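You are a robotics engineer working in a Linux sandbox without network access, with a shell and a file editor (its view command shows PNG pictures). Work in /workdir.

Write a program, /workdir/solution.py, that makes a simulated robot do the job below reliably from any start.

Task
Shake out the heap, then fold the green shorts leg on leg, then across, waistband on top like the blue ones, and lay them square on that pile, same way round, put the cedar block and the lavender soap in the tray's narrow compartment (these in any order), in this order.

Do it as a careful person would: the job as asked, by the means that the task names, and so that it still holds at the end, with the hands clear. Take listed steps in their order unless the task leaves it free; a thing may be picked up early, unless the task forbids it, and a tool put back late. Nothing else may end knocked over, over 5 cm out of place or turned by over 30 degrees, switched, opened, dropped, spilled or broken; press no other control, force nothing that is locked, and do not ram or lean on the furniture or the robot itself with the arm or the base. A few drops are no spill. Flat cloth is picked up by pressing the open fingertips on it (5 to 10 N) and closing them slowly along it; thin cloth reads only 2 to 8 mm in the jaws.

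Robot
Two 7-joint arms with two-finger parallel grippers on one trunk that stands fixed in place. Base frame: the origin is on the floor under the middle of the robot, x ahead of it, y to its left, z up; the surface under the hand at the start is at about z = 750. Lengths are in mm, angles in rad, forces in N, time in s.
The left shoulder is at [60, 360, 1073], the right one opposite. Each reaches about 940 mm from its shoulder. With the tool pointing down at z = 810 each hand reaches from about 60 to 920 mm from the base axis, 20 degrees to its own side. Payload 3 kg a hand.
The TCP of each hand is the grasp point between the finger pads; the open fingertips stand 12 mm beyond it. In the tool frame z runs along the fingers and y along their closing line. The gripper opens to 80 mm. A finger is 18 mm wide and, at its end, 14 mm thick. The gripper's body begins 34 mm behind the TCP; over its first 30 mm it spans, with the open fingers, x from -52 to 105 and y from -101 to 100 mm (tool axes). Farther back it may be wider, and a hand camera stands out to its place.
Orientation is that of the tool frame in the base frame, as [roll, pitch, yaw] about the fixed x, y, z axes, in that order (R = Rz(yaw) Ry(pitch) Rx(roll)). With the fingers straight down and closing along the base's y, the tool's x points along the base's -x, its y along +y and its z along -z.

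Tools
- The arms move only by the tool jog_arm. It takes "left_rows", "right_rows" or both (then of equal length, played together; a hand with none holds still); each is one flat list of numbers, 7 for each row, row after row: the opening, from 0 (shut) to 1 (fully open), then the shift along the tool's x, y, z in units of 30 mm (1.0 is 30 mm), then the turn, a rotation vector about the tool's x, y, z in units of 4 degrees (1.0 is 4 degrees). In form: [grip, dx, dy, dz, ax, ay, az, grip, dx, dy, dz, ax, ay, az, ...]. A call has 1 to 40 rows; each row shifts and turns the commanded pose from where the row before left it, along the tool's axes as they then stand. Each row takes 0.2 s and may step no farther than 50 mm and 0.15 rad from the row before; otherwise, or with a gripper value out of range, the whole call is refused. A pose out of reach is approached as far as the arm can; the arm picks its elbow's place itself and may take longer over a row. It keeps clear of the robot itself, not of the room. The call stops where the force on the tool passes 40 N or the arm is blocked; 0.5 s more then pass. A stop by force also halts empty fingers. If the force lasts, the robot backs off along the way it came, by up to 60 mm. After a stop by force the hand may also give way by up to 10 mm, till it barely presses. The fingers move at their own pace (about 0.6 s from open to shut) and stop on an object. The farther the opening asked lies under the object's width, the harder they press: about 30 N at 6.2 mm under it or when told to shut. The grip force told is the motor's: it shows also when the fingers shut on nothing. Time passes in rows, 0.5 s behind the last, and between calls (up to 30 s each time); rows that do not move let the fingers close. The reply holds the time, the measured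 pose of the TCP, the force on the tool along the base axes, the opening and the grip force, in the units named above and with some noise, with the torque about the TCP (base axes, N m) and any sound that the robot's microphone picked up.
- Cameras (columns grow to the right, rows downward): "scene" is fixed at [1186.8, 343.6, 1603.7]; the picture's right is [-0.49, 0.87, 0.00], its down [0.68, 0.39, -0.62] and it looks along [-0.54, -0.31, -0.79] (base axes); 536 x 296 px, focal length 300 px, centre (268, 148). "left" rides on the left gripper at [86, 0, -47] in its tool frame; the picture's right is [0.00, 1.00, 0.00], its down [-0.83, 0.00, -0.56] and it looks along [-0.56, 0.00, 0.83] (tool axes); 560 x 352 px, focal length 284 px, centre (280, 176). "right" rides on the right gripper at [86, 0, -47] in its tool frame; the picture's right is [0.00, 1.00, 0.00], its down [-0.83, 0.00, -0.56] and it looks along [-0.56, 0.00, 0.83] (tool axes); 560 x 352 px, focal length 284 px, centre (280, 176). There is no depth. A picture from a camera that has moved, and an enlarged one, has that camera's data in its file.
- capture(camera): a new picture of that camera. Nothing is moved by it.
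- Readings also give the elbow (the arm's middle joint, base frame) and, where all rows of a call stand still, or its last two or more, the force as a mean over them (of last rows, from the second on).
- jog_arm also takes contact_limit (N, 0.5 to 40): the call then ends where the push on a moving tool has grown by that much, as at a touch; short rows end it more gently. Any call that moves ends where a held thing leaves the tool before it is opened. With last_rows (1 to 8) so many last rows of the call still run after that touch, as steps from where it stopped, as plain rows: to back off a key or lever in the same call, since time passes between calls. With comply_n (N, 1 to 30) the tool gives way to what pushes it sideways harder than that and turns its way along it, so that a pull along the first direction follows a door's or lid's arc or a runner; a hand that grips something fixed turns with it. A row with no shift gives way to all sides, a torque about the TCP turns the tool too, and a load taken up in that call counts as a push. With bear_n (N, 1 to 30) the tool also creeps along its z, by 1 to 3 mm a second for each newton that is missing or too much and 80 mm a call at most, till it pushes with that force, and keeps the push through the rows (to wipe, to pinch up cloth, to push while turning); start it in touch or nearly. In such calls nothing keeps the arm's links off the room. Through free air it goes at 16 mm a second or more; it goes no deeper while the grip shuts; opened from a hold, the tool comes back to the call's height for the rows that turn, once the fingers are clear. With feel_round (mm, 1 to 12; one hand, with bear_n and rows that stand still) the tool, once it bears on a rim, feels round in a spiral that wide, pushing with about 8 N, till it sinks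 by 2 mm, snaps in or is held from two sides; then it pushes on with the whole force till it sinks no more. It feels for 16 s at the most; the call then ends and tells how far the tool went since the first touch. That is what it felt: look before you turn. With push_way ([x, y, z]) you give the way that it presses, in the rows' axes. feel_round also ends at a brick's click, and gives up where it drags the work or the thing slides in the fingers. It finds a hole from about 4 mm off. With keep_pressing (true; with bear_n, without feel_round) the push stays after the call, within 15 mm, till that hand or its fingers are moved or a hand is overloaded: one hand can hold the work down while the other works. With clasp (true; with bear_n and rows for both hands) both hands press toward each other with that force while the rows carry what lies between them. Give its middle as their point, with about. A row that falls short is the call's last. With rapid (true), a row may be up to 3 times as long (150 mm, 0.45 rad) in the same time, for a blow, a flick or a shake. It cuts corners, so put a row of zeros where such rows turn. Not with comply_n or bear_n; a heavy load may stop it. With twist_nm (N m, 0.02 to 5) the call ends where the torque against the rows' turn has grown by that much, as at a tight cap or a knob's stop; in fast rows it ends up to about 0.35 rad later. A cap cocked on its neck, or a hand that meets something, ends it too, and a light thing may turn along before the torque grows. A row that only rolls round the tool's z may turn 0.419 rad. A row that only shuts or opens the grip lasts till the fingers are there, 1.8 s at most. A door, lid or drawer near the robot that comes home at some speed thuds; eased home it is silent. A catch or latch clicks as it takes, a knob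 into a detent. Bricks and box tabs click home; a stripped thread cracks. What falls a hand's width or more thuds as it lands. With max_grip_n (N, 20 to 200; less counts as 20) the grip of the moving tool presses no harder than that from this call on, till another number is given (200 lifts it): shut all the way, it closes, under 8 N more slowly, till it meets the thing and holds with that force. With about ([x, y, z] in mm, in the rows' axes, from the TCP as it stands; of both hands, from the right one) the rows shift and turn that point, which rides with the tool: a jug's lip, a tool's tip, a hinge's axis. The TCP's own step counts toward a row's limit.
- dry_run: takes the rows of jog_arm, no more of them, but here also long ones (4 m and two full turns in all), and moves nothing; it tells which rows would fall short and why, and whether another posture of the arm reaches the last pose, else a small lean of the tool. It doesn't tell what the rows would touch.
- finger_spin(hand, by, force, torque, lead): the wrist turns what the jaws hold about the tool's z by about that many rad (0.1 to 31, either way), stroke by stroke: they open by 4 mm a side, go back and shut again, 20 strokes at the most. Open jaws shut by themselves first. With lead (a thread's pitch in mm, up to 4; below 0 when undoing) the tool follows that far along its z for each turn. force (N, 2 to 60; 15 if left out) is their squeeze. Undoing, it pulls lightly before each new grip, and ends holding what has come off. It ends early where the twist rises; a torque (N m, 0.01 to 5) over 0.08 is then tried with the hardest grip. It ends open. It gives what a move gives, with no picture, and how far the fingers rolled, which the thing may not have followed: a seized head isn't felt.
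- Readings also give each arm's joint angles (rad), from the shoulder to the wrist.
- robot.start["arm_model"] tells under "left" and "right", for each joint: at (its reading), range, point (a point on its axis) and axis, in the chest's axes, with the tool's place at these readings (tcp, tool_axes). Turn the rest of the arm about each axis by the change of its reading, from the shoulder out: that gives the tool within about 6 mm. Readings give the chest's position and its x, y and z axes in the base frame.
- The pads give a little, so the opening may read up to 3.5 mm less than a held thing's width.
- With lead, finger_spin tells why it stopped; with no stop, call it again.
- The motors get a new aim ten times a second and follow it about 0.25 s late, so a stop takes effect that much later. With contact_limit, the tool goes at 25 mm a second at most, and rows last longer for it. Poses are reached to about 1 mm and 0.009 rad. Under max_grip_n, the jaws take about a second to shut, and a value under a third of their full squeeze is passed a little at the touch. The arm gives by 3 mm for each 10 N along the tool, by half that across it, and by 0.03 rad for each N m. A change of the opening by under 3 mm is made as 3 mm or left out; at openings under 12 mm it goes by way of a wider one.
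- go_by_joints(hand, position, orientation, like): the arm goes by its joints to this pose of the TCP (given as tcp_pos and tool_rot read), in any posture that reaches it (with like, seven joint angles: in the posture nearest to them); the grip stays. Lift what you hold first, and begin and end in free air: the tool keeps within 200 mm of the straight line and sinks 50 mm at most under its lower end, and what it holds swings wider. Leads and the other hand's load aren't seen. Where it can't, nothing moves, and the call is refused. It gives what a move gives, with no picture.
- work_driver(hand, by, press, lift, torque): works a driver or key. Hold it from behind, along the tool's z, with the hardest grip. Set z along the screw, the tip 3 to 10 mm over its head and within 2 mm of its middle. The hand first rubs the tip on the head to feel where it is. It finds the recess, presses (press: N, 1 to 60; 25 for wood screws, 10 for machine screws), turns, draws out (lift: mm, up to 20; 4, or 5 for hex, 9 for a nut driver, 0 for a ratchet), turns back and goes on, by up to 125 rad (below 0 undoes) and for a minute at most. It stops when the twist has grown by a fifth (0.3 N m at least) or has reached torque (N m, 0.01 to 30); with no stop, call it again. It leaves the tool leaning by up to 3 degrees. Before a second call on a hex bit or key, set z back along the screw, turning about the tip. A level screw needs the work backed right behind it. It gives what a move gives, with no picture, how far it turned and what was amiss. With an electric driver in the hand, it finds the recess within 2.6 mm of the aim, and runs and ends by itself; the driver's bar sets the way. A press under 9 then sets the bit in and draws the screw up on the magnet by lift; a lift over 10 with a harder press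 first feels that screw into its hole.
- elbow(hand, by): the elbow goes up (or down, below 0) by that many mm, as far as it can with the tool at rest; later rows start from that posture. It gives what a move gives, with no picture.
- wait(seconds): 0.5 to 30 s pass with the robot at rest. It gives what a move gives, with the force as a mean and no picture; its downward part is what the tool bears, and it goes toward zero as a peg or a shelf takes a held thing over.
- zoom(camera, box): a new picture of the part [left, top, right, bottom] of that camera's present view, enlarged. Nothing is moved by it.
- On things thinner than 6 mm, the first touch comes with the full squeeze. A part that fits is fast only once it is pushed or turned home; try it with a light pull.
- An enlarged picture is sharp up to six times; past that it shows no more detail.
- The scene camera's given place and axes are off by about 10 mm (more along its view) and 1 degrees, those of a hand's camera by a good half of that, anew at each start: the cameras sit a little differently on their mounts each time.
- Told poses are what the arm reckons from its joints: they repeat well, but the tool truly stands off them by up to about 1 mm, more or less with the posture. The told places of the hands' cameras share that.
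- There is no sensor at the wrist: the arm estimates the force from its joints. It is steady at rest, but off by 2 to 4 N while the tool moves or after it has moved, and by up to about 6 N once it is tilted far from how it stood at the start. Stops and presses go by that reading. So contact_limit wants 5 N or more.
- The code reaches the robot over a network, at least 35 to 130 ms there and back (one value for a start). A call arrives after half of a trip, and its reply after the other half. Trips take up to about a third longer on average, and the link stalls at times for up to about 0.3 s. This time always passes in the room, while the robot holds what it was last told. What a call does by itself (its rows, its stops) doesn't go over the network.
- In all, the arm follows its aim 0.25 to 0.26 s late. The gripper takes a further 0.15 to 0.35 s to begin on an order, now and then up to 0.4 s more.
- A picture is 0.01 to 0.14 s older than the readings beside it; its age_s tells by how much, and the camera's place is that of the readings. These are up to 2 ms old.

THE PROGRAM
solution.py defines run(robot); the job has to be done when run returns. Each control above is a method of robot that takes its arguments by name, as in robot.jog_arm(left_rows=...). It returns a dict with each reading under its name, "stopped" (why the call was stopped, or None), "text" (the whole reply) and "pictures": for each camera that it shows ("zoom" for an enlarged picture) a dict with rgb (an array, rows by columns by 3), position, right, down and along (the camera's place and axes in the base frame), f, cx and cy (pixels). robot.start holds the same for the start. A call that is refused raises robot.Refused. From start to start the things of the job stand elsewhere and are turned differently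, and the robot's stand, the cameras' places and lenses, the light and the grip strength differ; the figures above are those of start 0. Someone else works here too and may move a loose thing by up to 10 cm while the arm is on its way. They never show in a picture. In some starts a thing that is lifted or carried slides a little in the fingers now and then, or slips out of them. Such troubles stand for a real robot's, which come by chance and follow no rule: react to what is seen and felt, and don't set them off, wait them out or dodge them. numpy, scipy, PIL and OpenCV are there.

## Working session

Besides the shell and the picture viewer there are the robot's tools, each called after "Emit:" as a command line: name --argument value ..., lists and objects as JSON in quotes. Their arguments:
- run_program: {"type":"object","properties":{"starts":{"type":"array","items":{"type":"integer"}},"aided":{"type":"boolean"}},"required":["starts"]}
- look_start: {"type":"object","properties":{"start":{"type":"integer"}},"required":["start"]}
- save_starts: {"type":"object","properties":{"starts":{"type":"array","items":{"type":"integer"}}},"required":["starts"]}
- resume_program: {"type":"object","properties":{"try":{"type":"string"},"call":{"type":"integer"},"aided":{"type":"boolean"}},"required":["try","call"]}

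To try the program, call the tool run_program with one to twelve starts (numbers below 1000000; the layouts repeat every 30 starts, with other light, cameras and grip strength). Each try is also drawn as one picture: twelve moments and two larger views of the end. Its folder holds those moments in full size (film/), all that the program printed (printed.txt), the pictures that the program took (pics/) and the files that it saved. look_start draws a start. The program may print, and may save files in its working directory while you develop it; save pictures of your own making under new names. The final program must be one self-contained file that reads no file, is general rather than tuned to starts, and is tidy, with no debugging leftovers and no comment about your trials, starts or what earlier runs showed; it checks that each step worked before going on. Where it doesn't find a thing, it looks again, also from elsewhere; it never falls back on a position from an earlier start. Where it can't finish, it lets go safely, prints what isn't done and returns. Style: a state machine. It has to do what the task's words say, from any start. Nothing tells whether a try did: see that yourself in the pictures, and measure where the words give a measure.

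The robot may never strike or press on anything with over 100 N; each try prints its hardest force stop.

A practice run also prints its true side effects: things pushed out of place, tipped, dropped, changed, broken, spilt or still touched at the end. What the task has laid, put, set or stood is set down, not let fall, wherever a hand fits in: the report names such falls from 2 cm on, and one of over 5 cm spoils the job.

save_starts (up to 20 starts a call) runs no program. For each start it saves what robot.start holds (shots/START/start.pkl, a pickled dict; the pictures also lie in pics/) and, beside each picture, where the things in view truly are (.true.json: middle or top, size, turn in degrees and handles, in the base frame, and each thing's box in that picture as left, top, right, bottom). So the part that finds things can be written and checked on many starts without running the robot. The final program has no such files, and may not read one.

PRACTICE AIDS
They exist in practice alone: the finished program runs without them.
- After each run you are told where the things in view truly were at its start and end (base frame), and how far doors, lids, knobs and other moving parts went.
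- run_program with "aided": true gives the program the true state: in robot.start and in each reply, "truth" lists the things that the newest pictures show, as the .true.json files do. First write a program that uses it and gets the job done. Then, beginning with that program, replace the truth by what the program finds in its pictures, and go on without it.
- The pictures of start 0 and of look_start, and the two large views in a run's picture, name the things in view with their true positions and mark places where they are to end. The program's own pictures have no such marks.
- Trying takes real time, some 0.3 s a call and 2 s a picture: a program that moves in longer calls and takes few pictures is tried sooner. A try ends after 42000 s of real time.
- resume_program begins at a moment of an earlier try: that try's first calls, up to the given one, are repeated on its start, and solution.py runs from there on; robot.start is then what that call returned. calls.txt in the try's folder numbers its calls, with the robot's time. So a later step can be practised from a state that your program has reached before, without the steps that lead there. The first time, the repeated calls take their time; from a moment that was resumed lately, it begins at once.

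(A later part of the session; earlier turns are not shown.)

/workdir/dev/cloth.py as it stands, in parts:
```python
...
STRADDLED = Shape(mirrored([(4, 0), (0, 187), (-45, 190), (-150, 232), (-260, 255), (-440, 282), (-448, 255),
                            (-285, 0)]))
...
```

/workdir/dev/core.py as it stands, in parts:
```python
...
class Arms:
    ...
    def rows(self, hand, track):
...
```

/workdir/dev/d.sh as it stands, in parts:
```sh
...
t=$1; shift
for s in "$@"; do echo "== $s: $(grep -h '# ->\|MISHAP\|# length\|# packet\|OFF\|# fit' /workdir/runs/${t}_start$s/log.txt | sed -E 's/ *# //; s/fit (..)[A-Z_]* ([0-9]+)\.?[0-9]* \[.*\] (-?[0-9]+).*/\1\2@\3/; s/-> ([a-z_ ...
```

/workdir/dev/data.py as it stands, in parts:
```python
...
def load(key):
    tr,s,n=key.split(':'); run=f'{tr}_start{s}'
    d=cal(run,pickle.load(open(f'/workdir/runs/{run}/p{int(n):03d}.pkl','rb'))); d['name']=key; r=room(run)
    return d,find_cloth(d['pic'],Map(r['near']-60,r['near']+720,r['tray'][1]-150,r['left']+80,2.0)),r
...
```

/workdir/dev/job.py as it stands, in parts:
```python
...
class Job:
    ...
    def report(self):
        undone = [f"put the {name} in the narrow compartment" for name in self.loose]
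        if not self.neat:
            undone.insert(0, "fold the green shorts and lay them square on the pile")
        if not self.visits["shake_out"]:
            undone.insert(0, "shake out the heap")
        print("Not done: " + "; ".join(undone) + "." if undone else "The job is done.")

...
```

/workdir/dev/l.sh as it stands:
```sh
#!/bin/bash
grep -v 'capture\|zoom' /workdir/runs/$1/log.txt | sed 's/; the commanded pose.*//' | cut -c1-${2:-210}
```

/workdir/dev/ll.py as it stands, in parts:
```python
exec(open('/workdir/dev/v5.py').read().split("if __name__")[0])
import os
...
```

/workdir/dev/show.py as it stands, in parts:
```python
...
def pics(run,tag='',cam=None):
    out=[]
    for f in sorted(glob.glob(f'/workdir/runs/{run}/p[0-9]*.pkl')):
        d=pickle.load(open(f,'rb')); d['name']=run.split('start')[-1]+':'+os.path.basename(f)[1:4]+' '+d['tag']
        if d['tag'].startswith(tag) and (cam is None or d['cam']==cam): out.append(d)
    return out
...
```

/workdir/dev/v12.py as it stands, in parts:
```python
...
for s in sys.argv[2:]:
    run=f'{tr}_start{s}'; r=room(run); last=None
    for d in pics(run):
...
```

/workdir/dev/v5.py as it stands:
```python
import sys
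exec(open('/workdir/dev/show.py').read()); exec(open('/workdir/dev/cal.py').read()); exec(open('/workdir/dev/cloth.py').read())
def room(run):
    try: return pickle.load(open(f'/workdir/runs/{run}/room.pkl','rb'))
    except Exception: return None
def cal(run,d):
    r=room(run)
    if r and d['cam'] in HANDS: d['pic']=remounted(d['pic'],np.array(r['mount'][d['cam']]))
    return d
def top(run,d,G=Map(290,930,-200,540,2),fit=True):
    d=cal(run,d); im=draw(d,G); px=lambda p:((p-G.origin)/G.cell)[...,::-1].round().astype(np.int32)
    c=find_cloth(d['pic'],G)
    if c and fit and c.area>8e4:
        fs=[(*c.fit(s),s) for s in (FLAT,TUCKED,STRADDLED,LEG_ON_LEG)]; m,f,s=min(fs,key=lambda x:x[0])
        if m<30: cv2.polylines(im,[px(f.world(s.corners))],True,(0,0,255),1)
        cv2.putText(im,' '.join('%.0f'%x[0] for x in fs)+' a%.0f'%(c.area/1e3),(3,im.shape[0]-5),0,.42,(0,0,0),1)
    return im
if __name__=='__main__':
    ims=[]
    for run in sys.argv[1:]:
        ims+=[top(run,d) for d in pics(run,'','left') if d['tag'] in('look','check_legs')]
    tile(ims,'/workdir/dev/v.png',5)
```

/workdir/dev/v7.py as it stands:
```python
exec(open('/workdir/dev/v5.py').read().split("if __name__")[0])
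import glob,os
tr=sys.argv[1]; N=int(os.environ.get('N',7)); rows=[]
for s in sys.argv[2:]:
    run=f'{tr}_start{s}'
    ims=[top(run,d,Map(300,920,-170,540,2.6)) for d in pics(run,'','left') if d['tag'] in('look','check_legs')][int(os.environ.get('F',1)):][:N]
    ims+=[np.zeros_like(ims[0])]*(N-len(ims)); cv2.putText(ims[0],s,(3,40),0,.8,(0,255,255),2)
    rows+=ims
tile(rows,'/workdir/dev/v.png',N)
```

View /workdir/dev/v.png

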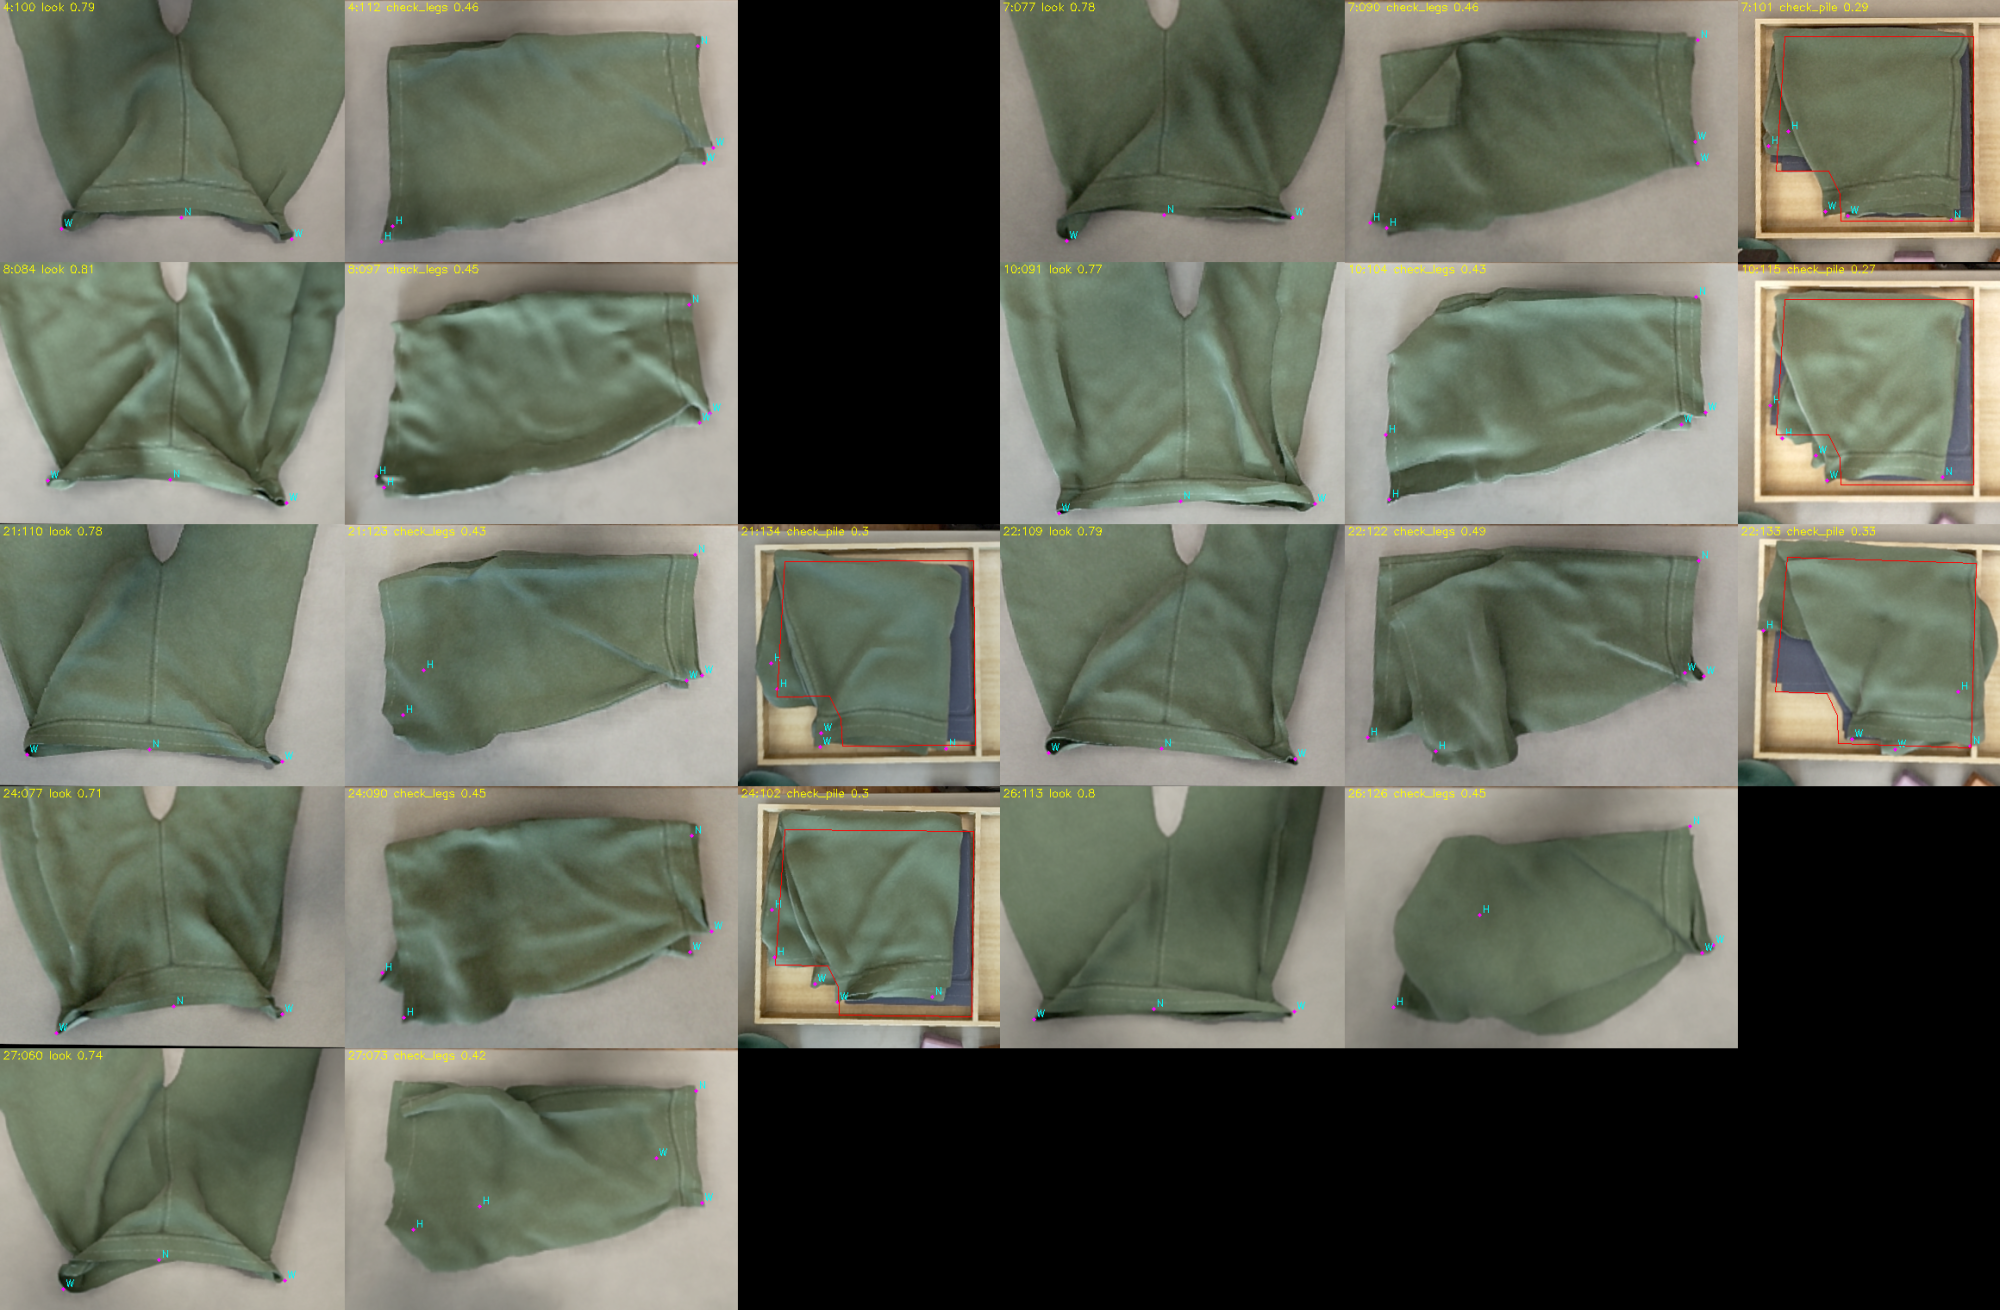

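```bash
cd /workdir && python3 dev/lp.py 022; for s in 4 8 27; do grep -B1 -A1 "OFF" runs/022_start$s/log.txt | sed -E 's/\| [0-9 /-]+ 0\.[0-9]+ [0-9.]+//' | cut -c1-420 | head -3; done; echo; dev/l.sh 022_start25 | sed -E 's/\| [0-9 /-]+ 0\.[0-9]+ [0-9.]+//' | sed -n '/take_corners waist/,$p' | head -50 | cut -c1-330; grep -h "passed its limit" runs/022_start4/log.txt | cut -c1-280
```

```text
022_start10  pinch-N  -11 pinch-Wmid  -19 Wspan 360 crotch-Hmid   53 gaps ['6.0', '4.0'] hang dz W  -19 H   37 laid up-low W  -26 H   90
022_start21  pinch-N   -9 pinch-Wmid  -16 Wspan 358 crotch-Hmid   58 gaps ['5.4', '4.1'] hang dz W   -8 H    0 laid up-low W  -18 H   66
022_start22  pinch-N    3 pinch-Wmid   -9 Wspan 344 crotch-Hmid   53 gaps ['5.3', '4.0'] hang dz W    3 H   40 laid up-low W   -5 H   24
022_start24  pinch-N  -23 pinch-Wmid  -18 Wspan 321 crotch-Hmid   44 gaps ['6.1', '4.6'] hang dz W  -41 H  -15 laid up-low W  -33 H   63
022_start26  pinch-N   -5 pinch-Wmid  -18 Wspan 363 crotch-Hmid   38 gaps ['6.7', '1.9'] hang dz W    5 H  -48 laid up-low W   -6 H  129
022_start27  pinch-N    8 pinch-Wmid  -16 Wspan 313 crotch-Hmid   34 gaps ['5.5', '7.0'] hang dz W   10 H  -13 laid up-low W   62 H   34
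022_start4   pinch-N  -17 pinch-Wmid  -10 Wspan 326 crotch-Hmid  -32 gaps ['5.2', '3.3'] hang dz W  -41 H   -7 laid up-low W  -25 H    7
022_start7   pinch-N    4 pinch-Wmid  -16 Wspan 321 crotch-Hmid  -42 gaps ['5.3', '6.8'] hang dz W    9 H  -20 laid up-low W   30 H  -13
022_start8   pinch-N  -15 pinch-Wmid   -8 Wspan 337 crotch-Hmid   13 gaps ['7.0', '3.8'] hang dz W  -22 H   11 laid up-low W  -22 H   13
[114 267.2s 4040r] fold_across L(414 160 903) g75.8 f(-1 -1 -0) R(606 115 860) g75.8 f(-1 -1 2)  left hand out of reach, approached as far as the arm can: row 10 (row 10: the arm would meet the other arm; short by 31.0 mm and 0.017 rad)
  # OFF {'left': (array([ 7.,  8., 66.]), 0.041, array([-0.26, -0.13,  0.8 ,  2.67,  0.2 ,  0.61,  0.39])), 'right': (array([ -8., -45.,  23.]), 0.295, array([ 0.16,  1.  ,  0.78,  1.36, -0.7 ,  1.11, -1.84]))}
  # MISHAP fold_across a hand did not get over the cloth
[99 229.0s 3058r] fold_across L(407 150 858) g76.1 f(-1 1 -0) R(604 155 834) g75.8 f(-1 -2 3)  left hand out of reach, approached as far as the arm can: row 11 (row 11: the arm would meet the other arm; short by 21.0 mm and 0.017 rad)
  # OFF {'left': (array([ 3.,  3., 20.]), 0.013, array([ 0.6 ,  0.03, -0.06,  2.7 ,  0.02,  0.42,  0.57])), 'right': (array([-1., -2., -3.]), 0.012, array([ 0.19,  1.19,  0.94,  1.21, -0.94,  1.19, -2.04]))}
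  # MISHAP fold_across a hand did not get over the cloth
[75 165.6s 2234r] fold_across L(414 155 857) g76.0 f(-1 1 2) R(596 143 834) g76.0 f(-1 -0 0)  left hand out of reach, approached as far as the arm can: row 11 (row 11: the arm would meet the other arm; short by 21.0 mm and 0.017 rad)
  # OFF {'left': (array([ 2.,  2., 20.]), 0.012, array([ 0.62,  0.04, -0.09,  2.7 ,  0.03,  0.42,  0.46])), 'right': (array([-2., -1., -3.]), 0.004, array([ 0.12,  1.19,  0.99,  1.31, -1.  ,  1.17, -1.91]))}
  # MISHAP fold_across a hand did not get over the cloth

  # -> take_corners waist ['heap', 'ends', 'hems'] 176836.0
[61 138.3s 1831r] take_corners L(825 402 916) g76.0 f(1 -1 -2) R(451 370 920) g76.0 f(-0 1 0)  
  # aim [846.  340.6] [842.9 340.4] [493.  416.9] [486.4 415.2]
[64 141.0s 1834r] take_corners L(821 328 837) g76.0 f(1 -0 1) R(496 389 844) g76.0 f(-1 2 0)  
[65 142.4s 1837r] take_corners L(821 327 774) g76.0 f(0 0 1) R(491 383 779) g76.0 f(0 1 0)  
[66 150.2s 1972r] take_corners L(822 328 766) g3.7 f(-2 1 7) R(500 394 768) g2.8 f(0 -0 9)  
[67 152.6s 2022r] spread L(725 333 1013) g3.5 f(1 -2 -2) R(510 285 1000) g2.8 f(-0 1 -1)  right hand out of reach, approached as 
  # OFF {'left': (array([ 193.,   -9., -327.]), 0.143, array([-0.16,  0.42,  0.23,  1.66, -0.11,  1.08,  0.71])), 'right': (array([ -22.,  247., -340.]), 2.422, array([ 0.09,  1.21,  1.38,  1.46, -1.43,  1.01, 
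  # MISHAP spread a move was stopped
[68 153.5s 2041r] let_go L(726 334 1065) g3.5 f(0 -2 -0) R(510 285 1016) g2.8 f(1 0 -0)  right hand out of reach, approached as 
  # OFF {'left': (array([ 46., 115., 235.]), 0.003, array([-0.16,  0.38,  0.24,  1.58, -0.09,  1.2 ,  0.7 ])), 'right': (array([ 46., 115., 186.]), 0.479, array([ 0.07,  1.32,  1.53,  1.44, -1.56,  1.15, -3.64]
[69 154.8s 2064r] let_go L(726 334 1066) g59.8 f(0 -1 0) R(510 285 1018) g60.0 f(1 1 0)  
[70 156.3s 2082r] look L(687 313 1095) g79.8 f(2 -1 -0) R(509 284 1018) g80.0 f(1 0 -1)  right hand out of reach, approached as fa
  # OFF {'left': (array([ 234.,  123., -170.]), 0.556, array([-0.16,  0.26,  0.26,  1.67, -0.06,  1.26,  0.64])), 'right': (array([ -25.,  624., -108.]), 1.22, array([ 0.07,  1.34,  1.55,  1.45, -1.58,  1.16, -
  # -> lift_heap  ['ends', 'hems', 'heap'] 55872.0
[72 157.8s 2084r] lift_heap L(776 426 840) g75.8 f(1 -2 1) R(509 283 1019) g80.0 f(-1 1 1)  
[73 159.0s 2085r] lift_heap L(776 426 775) g75.8 f(1 -1 2) R(509 283 1018) g80.0 f(-1 1 -0)  
[74 162.8s 2135r] lift_heap L(777 427 765) g3.4 f(-1 -0 6) R(509 283 1018) g80.0 f(-1 1 -0)  
[75 164.8s 2179r] shake_out L(751 388 933) g3.4 f(-0 -1 -1) R(511 281 1018) g80.0 f(-0 -0 -0)  right hand out of reach, approached
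  # OFF {'left': (array([ 259.,  389., -527.]), 1.937, array([-0.23,  0.59,  0.23,  1.6 , -0.15,  0.97,  0.39])), 'right': (array([ 31., 594.,  23.]), 2.555, array([ 0.06,  1.31,  1.52,  1.46, -1.55,  1.14, -3.
  # MISHAP shake_out a move was stopped
[76 166.1s 2207r] let_go L(751 388 933) g3.4 f(-0 -1 -1) R(510 282 1024) g60.0 f(0 2 -0)  
[77 167.0s 2225r] let_go L(751 388 933) g3.4 f(-0 -1 -1) R(510 282 1024) g60.0 f(0 2 -0)  right hand out of reach, approached as f
  # OFF {'right': (array([ -10.,  712., -126.]), 2.663, array([ 0.06,  1.3 ,  1.53,  1.45, -1.54,  1.14, -3.64]))}
[78 172.0s 2328r] let_go L(572 195 1231) g3.4 f(0 0 -1) R(510 281 1023) g60.0 f(-1 0 -0)  left hand out of reach, approached as 
  # OFF {'left': (array([ -0.,  -0., 401.]), 0.003, array([-0.02, -0.08,  0.31,  1.74,  0.02,  1.47,  0.64]))}
[79 173.4s 2359r] let_go L(572 195 1231) g59.8 f(1 0 -1) R(510 281 1023) g60.0 f(-1 0 -0)  
[80 174.8s 2375r] look L(572 195 1231) g79.8 f(-0 0 0) R(508 270 1024) g80.0 f(0 1 -0)  left hand out of reach, approached as far 
  # OFF {'left': (array([119.,   5., -33.]), 0.418, array([-0.02, -0.08,  0.31,  1.74,  0.02,  1.47,  0.64])), 'right': (array([ -26.,  610., -101.]), 1.212, array([ 0.02,  1.31,  1.55,  1.51, -1.56,  1.16, -3.
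  # -> lift_heap  ['heap', 'heap', 'heap'] 15576.0
[82 176.5s 2377r] lift_heap L(572 195 1231) g75.8 f(-0 0 0) R(508 270 1024) g80.0 f(0 1 -0)  left hand out of reach, approached as
  # OFF {'left': (array([-79.,  72., 394.]), 2.137, array([-0.02, -0.08,  0.31,  1.74,  0.02,  1.47,  0.64]))}
  # MISHAP lift_heap a hand did not get over the cloth
[83 177.8s 2378r] let_go L(572 195 1239) g59.8 f(1 -0 -0) R(508 268 1032) g60.0 f(-0 1 -0)  
[84 178.7s 2379r] let_go L(572 195 1239) g59.8 f(1 -0 -0) R(508 268 1032) g60.0 f(0 1 -0)  left hand out of reach, approached as f
  # OFF {'left': (array([  52., -235.,   89.]), 1.916, array([-0.02, -0.08,  0.31,  1.72,  0.02,  1.49,  0.64])), 'right': (array([ -12.,  698., -118.]), 2.653, array([ 0.02,  1.3 ,  1.56,  1.5 , -1.55,  1.16, 
[85 180.0s 2381r] look L(572 195 1239) g79.8 f(1 -0 -0) R(508 268 1032) g80.0 f(0 1 -0)  left hand out of reach, approached as far
  # OFF {'left': (array([119.,   5., -25.]), 0.418, array([-0.02, -0.08,  0.31,  1.72,  0.02,  1.49,  0.64])), 'right': (array([-26., 608., -93.]), 1.212, array([ 0.02,  1.3 ,  1.56,  1.5 , -1.55,  1.16, -3.64]
  # -> lift_heap  ['heap', 'heap', 'heap'] 16132.0
[87 181.8s 2383r] lift_heap L(572 195 1239) g75.8 f(1 -0 -0) R(508 268 1032) g80.0 f(0 1 -0)  left hand out of reach, approached a
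  # OFF {'left': (array([-117.,   25.,  402.]), 0.537, array([-0.02, -0.08,  0.31,  1.72,  0.02,  1.49,  0.64]))}
  # MISHAP lift_heap a hand did not get over the cloth
[88 183.1s 2384r] let_go L(572 195 1247) g59.8 f(0 -1 -1) R(508 268 1041) g60.0 f(1 1 0)  
[89 183.9s 2386r] let_go L(571 198 1246) g59.8 f(2 -3 1) R(508 268 1041) g60.0 f(1 1 0)  left hand out of reach, approached as far
  # OFF {'left': (array([  51., -232.,   96.]), 1.89, array([-0.02, -0.08,  0.31,  1.7 ,  0.02,  1.51,  0.61])), 'right': (array([ -12.,  698., -109.]), 2.653, array([ 0.02,  1.32,  1.6 ,  1.5 , -1.57,  1.2 , -
[90 185.3s 2387r] look L(567 198 1247) g79.8 f(0 0 -0) R(506 257 1042) g80.0 f(-0 1 1)  left hand out of reach, approached as far 
  # OFF {'left': (array([114.,   8., -18.]), 0.382, array([-0.02, -0.08,  0.31,  1.7 ,  0.03,  1.52,  0.6 ])), 'right': (array([-28., 597., -84.]), 1.21, array([-0.02,  1.31,  1.6 ,  1.54, -1.56,  1.2 , -3.64])
  # -> lift_heap  ['heap', 'heap', 'heap'] 14496.0
[92 187.0s 2389r] lift_heap L(567 198 1247) g75.8 f(0 0 -0) R(506 257 1042) g80.0 f(-0 1 1)  left hand out of reach, approached as
  # OFF {'left': (array([-64., -52., 410.]), 1.376, array([-0.02, -0.08,  0.31,  1.7 ,  0.03,  1.52,  0.6 ]))}
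[63 137.6s 2168r] lift_heap L(828 -23 765) g2.2 f(-0 -4 -1) R(536 -339 1125) g79.5 f(-0 1 1) | 689 -59 764 / 818 474 758 / 680 83 809 / 634 -99 759 / 692 11 752 0.3 809.0 stopped in row 7 (left hand): the force on the tool passed its limit at 56 N (the readings are from after the
```

```bash
cd /workdir && N=7 python3 dev/v7.py 022 21 22 23 26 28 25 10
```

```text
(no output)
```

View /workdir/dev/v.png

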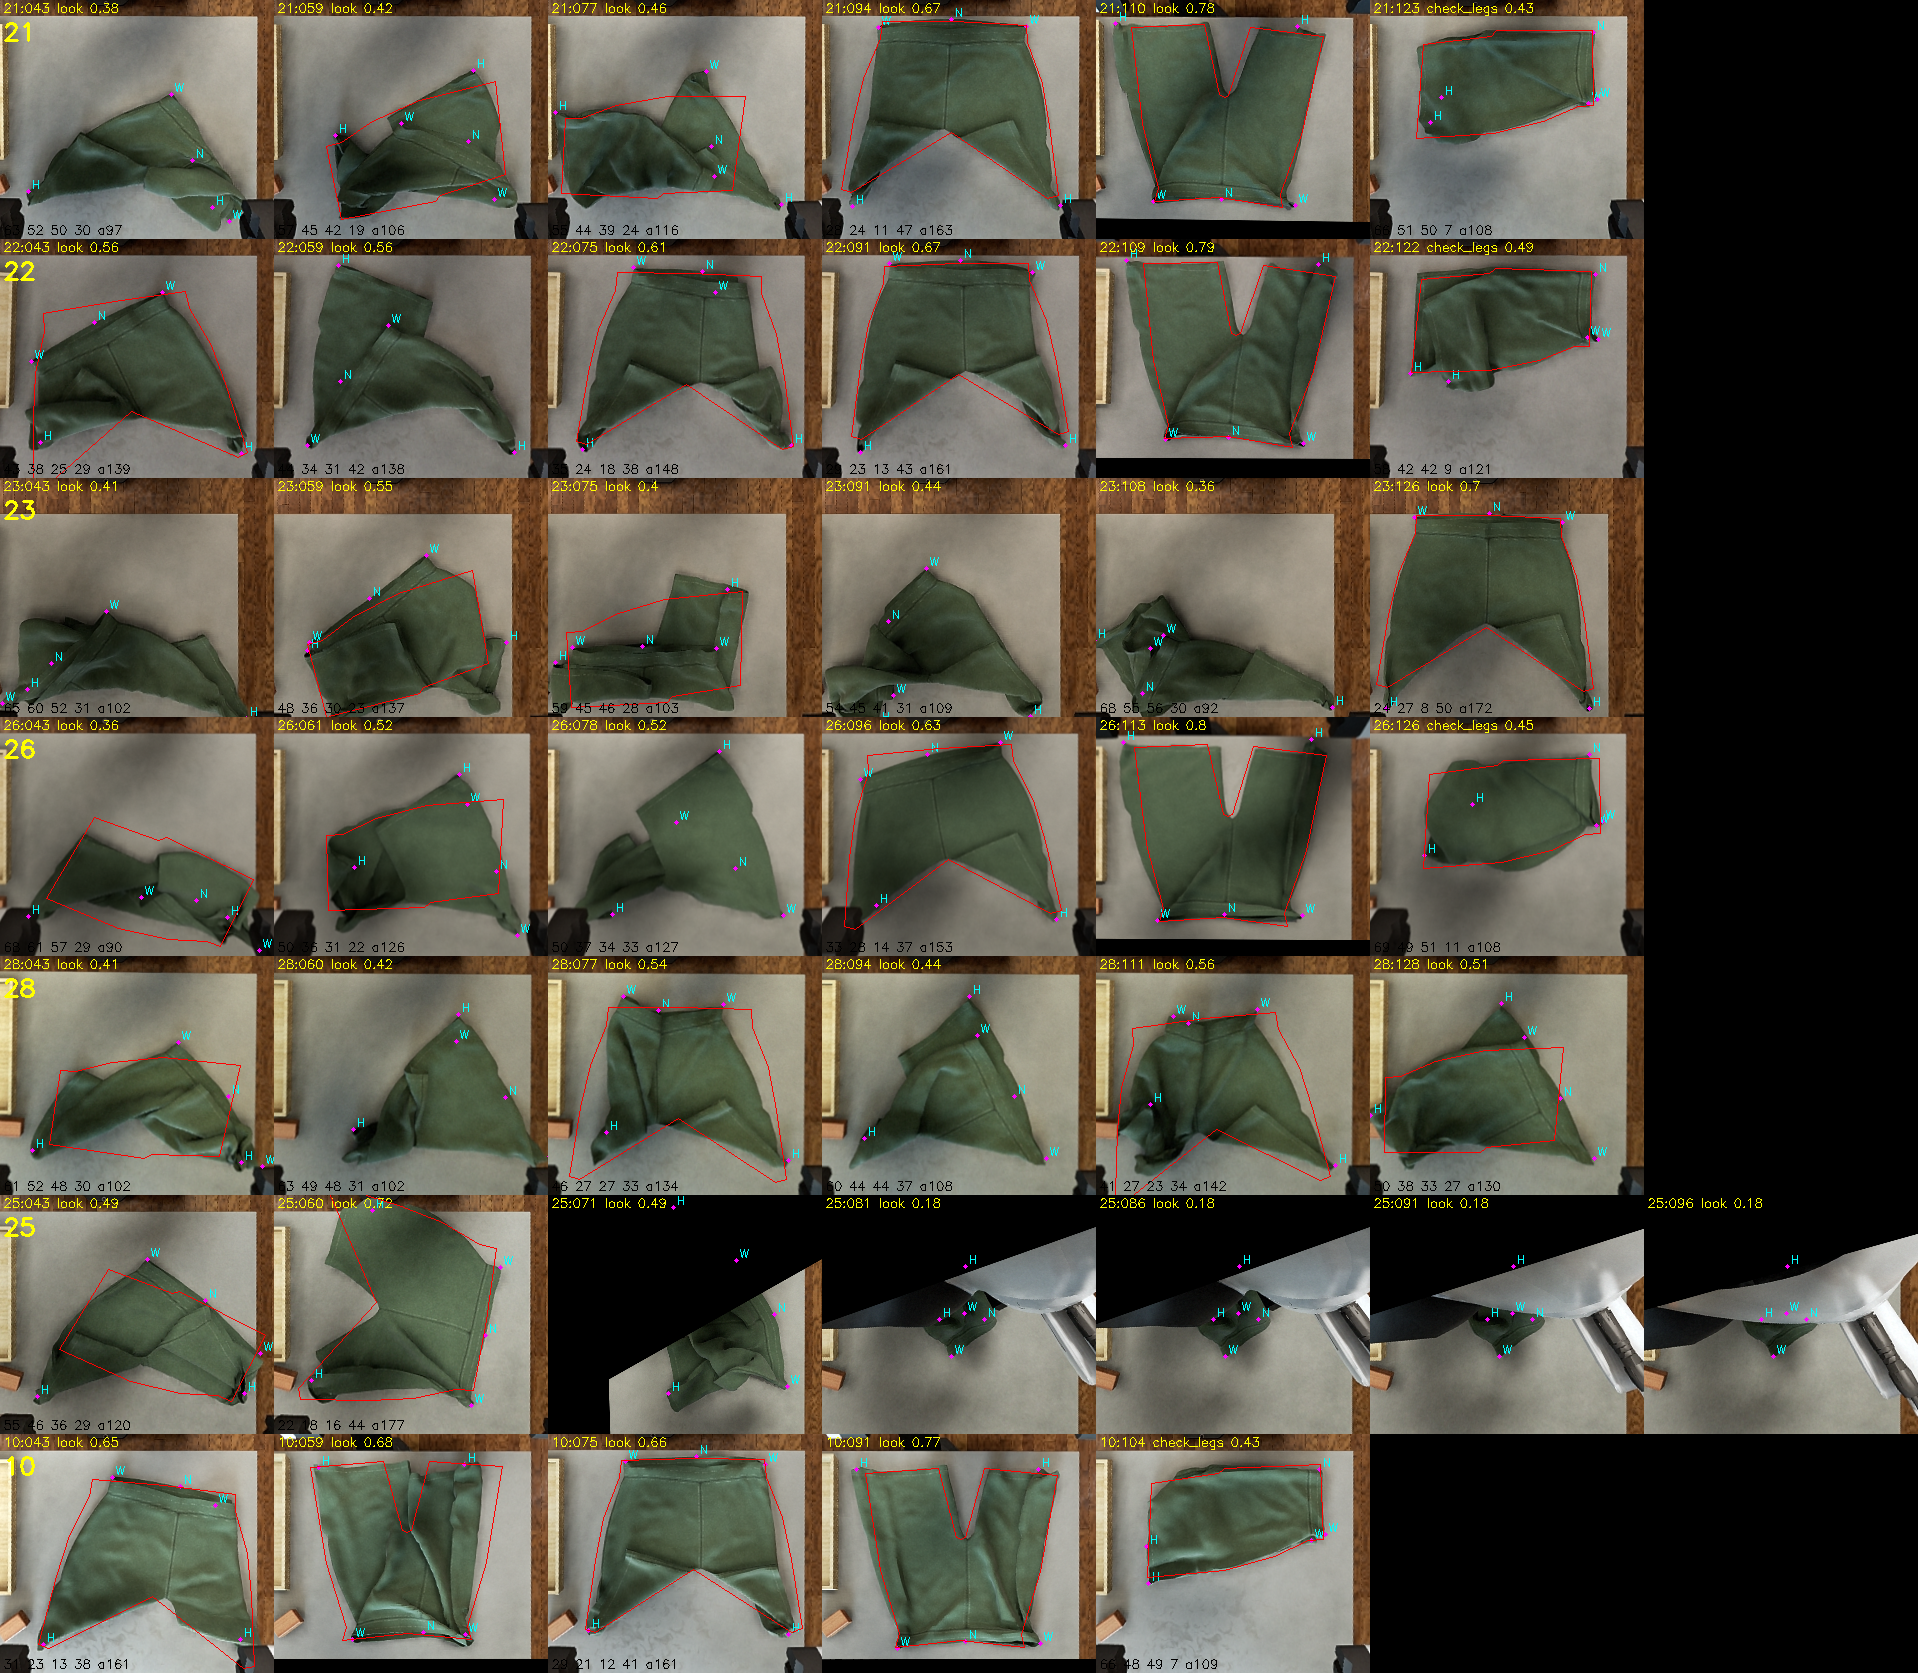

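```bash
cd /workdir && for d in runs/021_* runs/022_*; do grep -E "^\[.*s .*fold_across" $d/log.txt | head -4 | sed -E 's/^\[[0-9]+ [0-9.]+s [0-9]+r\] fold_across L\(([^)]*)\) (g[0-9.]+) f\([^)]*\) R\(([^)]*)\) (g[0-9.]+).*/(\1)(\3) \2,\4/' | sed -n '1p;4p' | tr '\n' ' ' | sed "s|^|$(basename $d) |"; echo; done | grep '('; grep "^\[67 \|^\[68 \|^\[70 \|^\[77 " runs/022_start25/log.txt | sed -E 's/.*\| [0-9 /-]+ 0\.[0-9]+ [0-9.]+//' | cut -c1-400; python3 -c "
import pickle
m=pickle.load(open('/workdir/shots/1/start.pkl','rb'))['arm_model']
for h in m: print(h,m[h]['range'],m[h]['at'])"
```

```text
021_start0 (404 151 837)(641 148 832) g75.9,g75.9 (524 270 1089)(521 32 1087) g5.5,g3.9 
021_start11 (408 154 837)(641 166 834) g76.0,g76.0 (526 280 1088)(524 46 1088) g6.8,g4.7 
021_start13 (404 140 838)(625 140 834) g76.0,g75.6 (514 251 1090)(513 28 1088) g6.1,g6.1 
021_start15 (414 148 837)(636 154 832) g76.0,g75.7 (528 262 1088)(526 39 1088) g6.7,g6.2 
021_start17 (403 138 837)(639 141 830) g76.0,g75.7 (522 259 1088)(524 22 1088) g6.4,g3.9 
021_start18 (402 152 837)(632 153 833) g76.0,g75.8 (520 267 1089)(518 39 1088) g7.0,g6.2 
021_start19 (395 153 838)(636 145 833) g76.4,g76.0 (519 268 1088)(517 29 1088) g6.4,g6.6 
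021_start20 (405 162 836)(635 166 834) g75.9,g75.5 (522 279 1089)(522 47 1088) g4.4,g4.4 
021_start3 (400 149 837)(637 159 836) g75.9,g75.9 (520 271 1090)(521 35 1089) g4.4,g5.5 
021_start9 (402 150 837)(631 148 832) g76.2,g76.2 (517 264 1089)(518 33 1089) g6.4,g7.4 
022_start10 (398 154 837)(608 160 833) g76.0,g76.0 (505 264 1088)(502 55 1088) g6.4,g8.0 
022_start21 (399 150 848)(595 149 832) g76.0,g76.0 (499 248 1088)(498 50 1089) g2.9,g6.5 
022_start22 (391 148 838)(619 142 832) g76.0,g75.9 (506 262 1088)(504 31 1088) g5.5,g5.5 
022_start24 (409 156 847)(605 161 832) g76.0,g76.0 (508 258 1087)(507 62 1090) g8.6,g7.6 
022_start27 (414 155 857)(596 143 834) g76.0,g76.0 
022_start4 (414 160 903)(606 115 860) g75.8,g75.8 
022_start7 (398 141 837)(608 142 832) g76.0,g76.0 (506 246 1088)(506 38 1088) g7.6,g7.6 
022_start8 (407 150 858)(604 155 834) g76.1,g75.8 
 right hand out of reach, approached as far as the arm can: row 6 (row 6: joint 7 at its end (1 is at the shoulder); short by 16.0 mm and 0.087 rad)
 right hand out of reach, approached as far as the arm can: row 1 (row 1: joint 7 at its end (1 is at the shoulder); short by 36.0 mm and 0.0 rad)
 right hand out of reach, approached as far as the arm can: row 1 (row 1: joint 7 at its end (1 is at the shoulder); short by 89.0 mm and 0.175 rad)
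 right hand out of reach, approached as far as the arm can: row 1 (row 1: joint 7 at its end (1 is at the shoulder); short by 72.0 mm and 0.262 rad)
left [[-2.86234, 2.86234], [-1.72788, 1.72788], [-2.86234, 2.86234], [0.10472, 3.03687], [-2.86234, 2.86234], [-0.57596, 3.12414], [-3.64774, 2.07694]] [0.12497, -0.13038, 0.1103, 2.31431, 0.01745, 0.95679, 0.22445]
right [[-2.86234, 2.86234], [-1.72788, 1.72788], [-2.86234, 2.86234], [0.10472, 3.03687], [-2.86234, 2.86234], [-0.57596, 3.12414], [-3.64774, 2.07694]] [0.15813, -0.02827, 0.085, 1.9881, 0.00349, 1.18211, 0.24208]
```

```bash
cd /workdir && cat > dev/v13.py <<'E'
exec(open('/workdir/dev/v5.py').read().split("if __name__")[0])
tr=sys.argv[1]; rows=[]
for s in sys.argv[2:]:
    ims=[]
    for d in pics(f'{tr}_start{s}'):
        if d['tag'] in('side','side2'):
            im=cv2.resize(np.ascontiguousarray(d['pic']['rgb'][...,::-1]),(500,280)); im=np.clip(255*(im/255.)**.7,0,255).astype(np.uint8)
            t=[t for t in d['truth'] if t['name']=='green shorts']
            cv2.putText(im,f"{s} {d['tag']} {t and t[0]['top_z']}",(3,14),0,.5,(0,255,255),1); ims.append(im)
    if ims: rows.append(np.hstack(ims))
cv2.imwrite('/workdir/dev/v.png',np.vstack(rows))
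E
python3 dev/v13.py 022 7 10 24
```

```text
(no output)
```

View /workdir/dev/v.png

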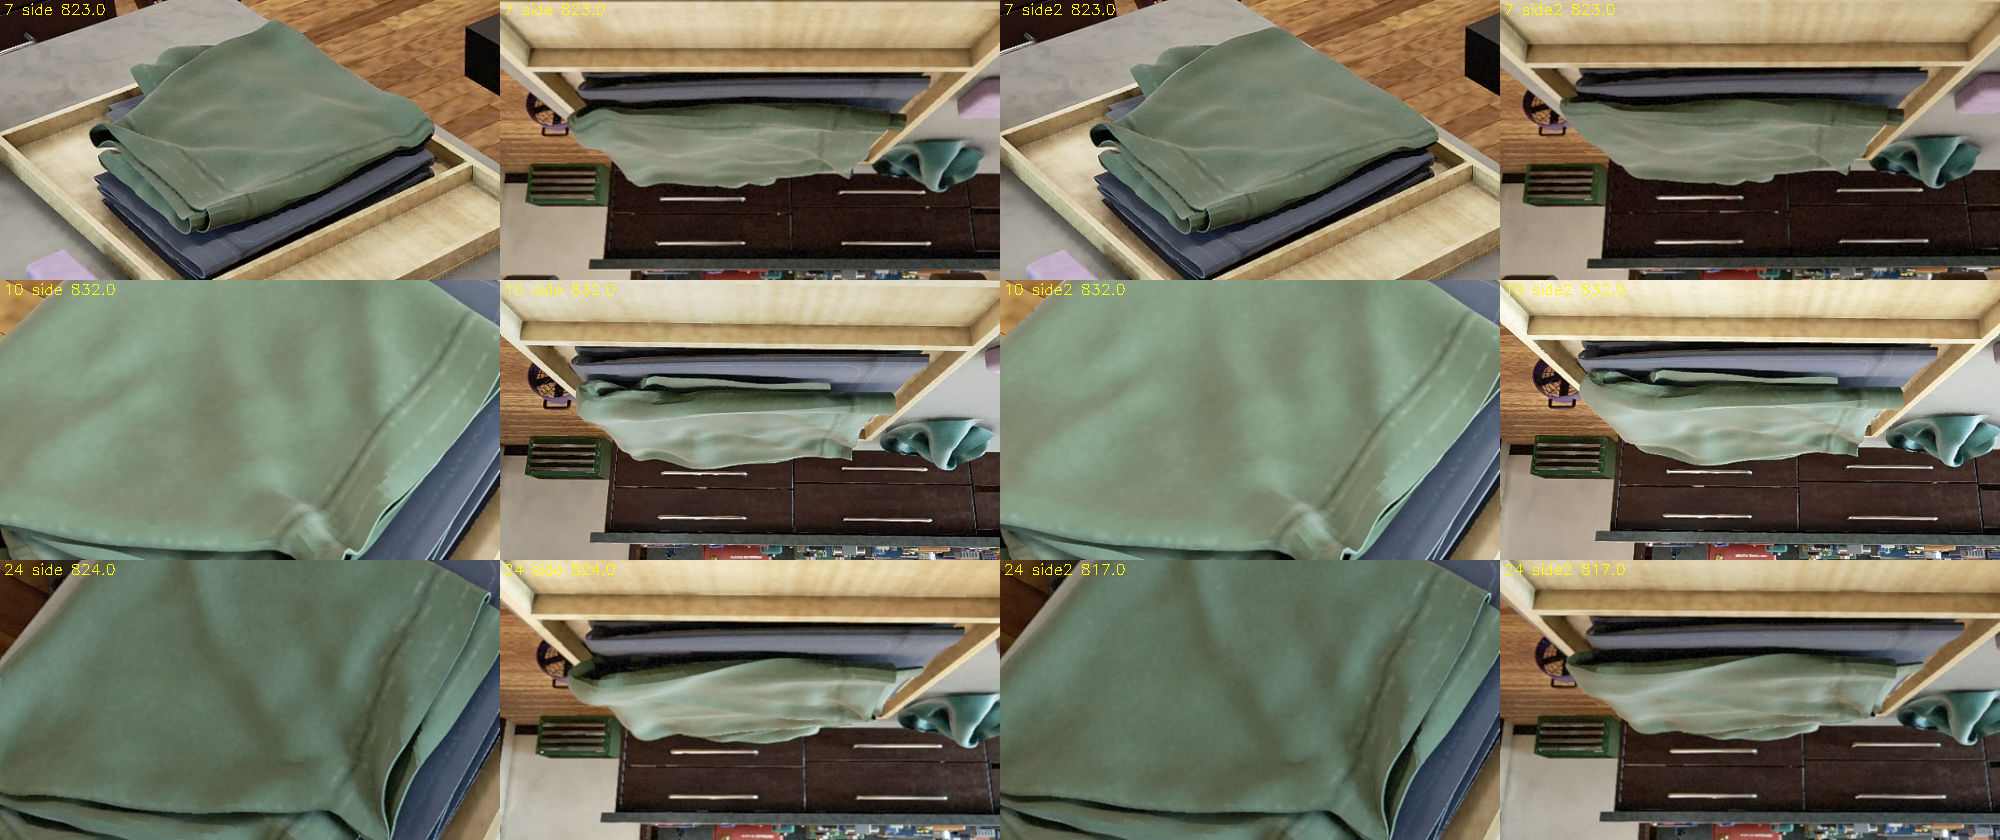

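```bash
cd /workdir && cat > dev/hl.py <<'E'
import re,glob,sys,numpy as np
for f in sorted(sum([glob.glob(f'/workdir/runs/{t}_*/log.txt') for t in sys.argv[1:]],[])):
    out=[]; prev=None; pend=False
    for l in open(f):
        if re.match(r'\[\d+ [\d.]+s',l) and '|' in l and l.split('|')[1].count('/')>=4: prev=l
        if '# length' in l and 'None' not in l:
            a=np.array(re.findall(r'L\(([^)]*)\)',prev)[0].split(),float); g=re.findall(r' g([\d.]+)',prev)[0]
            c=np.array([x.split()[:3] for x in prev.split('|')[1].split('/')[:4]],float); d=np.linalg.norm(c-a,axis=1); o=np.argsort(d); lo=np.argmin(c[:,2])
            out.append(f"{'HHWW'[o[0]]}{d[o[0]]:.0f}"+(f"+{'HHWW'[o[1]]}{d[o[1]]:.0f}" if d[o[1]]<130 else '')+f"g{float(g):.0f}>{'HHWW'[lo]}:{float(l.split()[-1]):.0f}"); pend=True
        if pend and 'fit STRADDLED' in l: out.append('[ST%.0f]'%float(l.split()[3])); pend=False
    print(f.split('/')[-2],' '.join(out))
E
python3 dev/hl.py 019 021 022
```

```text
019_start0 H98g6>H:558 W26+H44g6>H:621 [ST49] W24g5>H:619 H47g6>H:558 H89g5>H:591 H15+W28g3>H:461 H171g4>H:533
019_start1 H170g5>W:456 W32g5>H:595 [ST45] H28g4>H:696 [ST8]
019_start11 H92g5>H:561 H58g4>H:602 [ST38] W19g5>H:647 [ST33]
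019_start12 H136g7>H:541 H39g4>H:615 [ST5]
019_start13 H134g8>H:547 H35g2>H:653 [ST7] W128g8>H:442 H32g4>H:655 [ST51]
019_start14 W37g5>H:530 H33g5>H:642 [ST13]
019_start15 H149g5>W:433 W39g6>H:582 [ST32] H191g6>H:381 W22+W38g8>H:432
019_start2 H101g6>H:562 H52g7>H:595 [ST18]
019_start3 H157g4>W:432 W35g5>H:581 [ST31] W32+W34g5>H:445
019_start5 W36g5>H:524 H36g5>H:617 [ST10]
019_start6 H93g7>H:551 H34+W74g2>H:670 [ST42] H24g3>H:671 [ST51] W171g7>H:601
019_start9 H98g7>H:549 H30+W122g5>H:638 [ST33] W25g5>H:638 [ST36]
021_start0 H95g6>H:554 H29g4>H:673 [ST5] H225g5>H:411 W20g4>H:592
021_start11 W65+H94g5>H:559 H32g4>H:687 [ST8] H60g5>H:598 H21g4>H:650
021_start13 H160g5>W:440 W27g5>H:597 [ST31]
021_start15 H157g5>W:439 W25g5>H:588 [ST31] H16g4>H:703 [ST11]
021_start16 H105g7>H:578 H32g4>H:682 H105g9>H:450 H32g4>H:668 [ST7] W30g4>H:638 [ST28]
021_start17 H169g5>W:457 W26g3>H:610 [ST31] W110g6>H:480 H31g4>H:662
021_start18 H89g5>H:556 H28g5>H:670 [ST14] W134g4>H:511 H19g4>H:677
021_start19 W36g5>H:531 H39g4>H:643 [ST9]
021_start20 H159g5>W:434 W33g6>H:601 [ST30] H89g6>H:549 H33g4>H:648
021_start3 H160g4>H:451 W36+H50g6>H:585 [ST54] H25g3>H:658 [ST8]
021_start6 H82g6>H:543 H73g6>H:549 H35+W90g4>H:650 [ST36] H30g4>H:660 [ST9]
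021_start9 H107g6>H:557 W40+H44g10>H:586 [ST45]
022_start10 W115g4>H:524 H28g7>H:598 [ST13]
022_start21 H116g5>H:556 W42+H62g5>H:609 [ST49]
022_start22 W38g5>H:540 H24g6>H:647 [ST24]
022_start23 W118g9>H:552 H20g6>H:607 [ST51]
022_start24 H171g5>W:468 W28g5>H:592 [ST34]
022_start25 H93g6>H:548 H25g3>H:635 [ST35] W116g6>H:535 H30g4>H:636 [ST6]
022_start26 H98g6>H:557 W35+H37g7>H:593 [ST56] W35g5>H:623
022_start27 H115g7>H:558 H34+W67g4>H:671 [ST8] W107g4>H:542 H9+H35g6>W:520 W130g7>H:517 [ST35]
022_start28 H103g5>H:558 W29+H43g5>H:606 [ST48]
022_start4 W34g4>H:539 H24g6>H:610 [ST54] H148g2>H:615 [ST20] H8+H18g3>W:526 W75+W124g8>H:493 H33g4>H:658
022_start7 H157g5>W:430 W34g6>H:590 [ST33]
022_start8 H153g6>W:421 W34g6>H:592 [ST32] H197g5>H:511 H22g3>H:645
```

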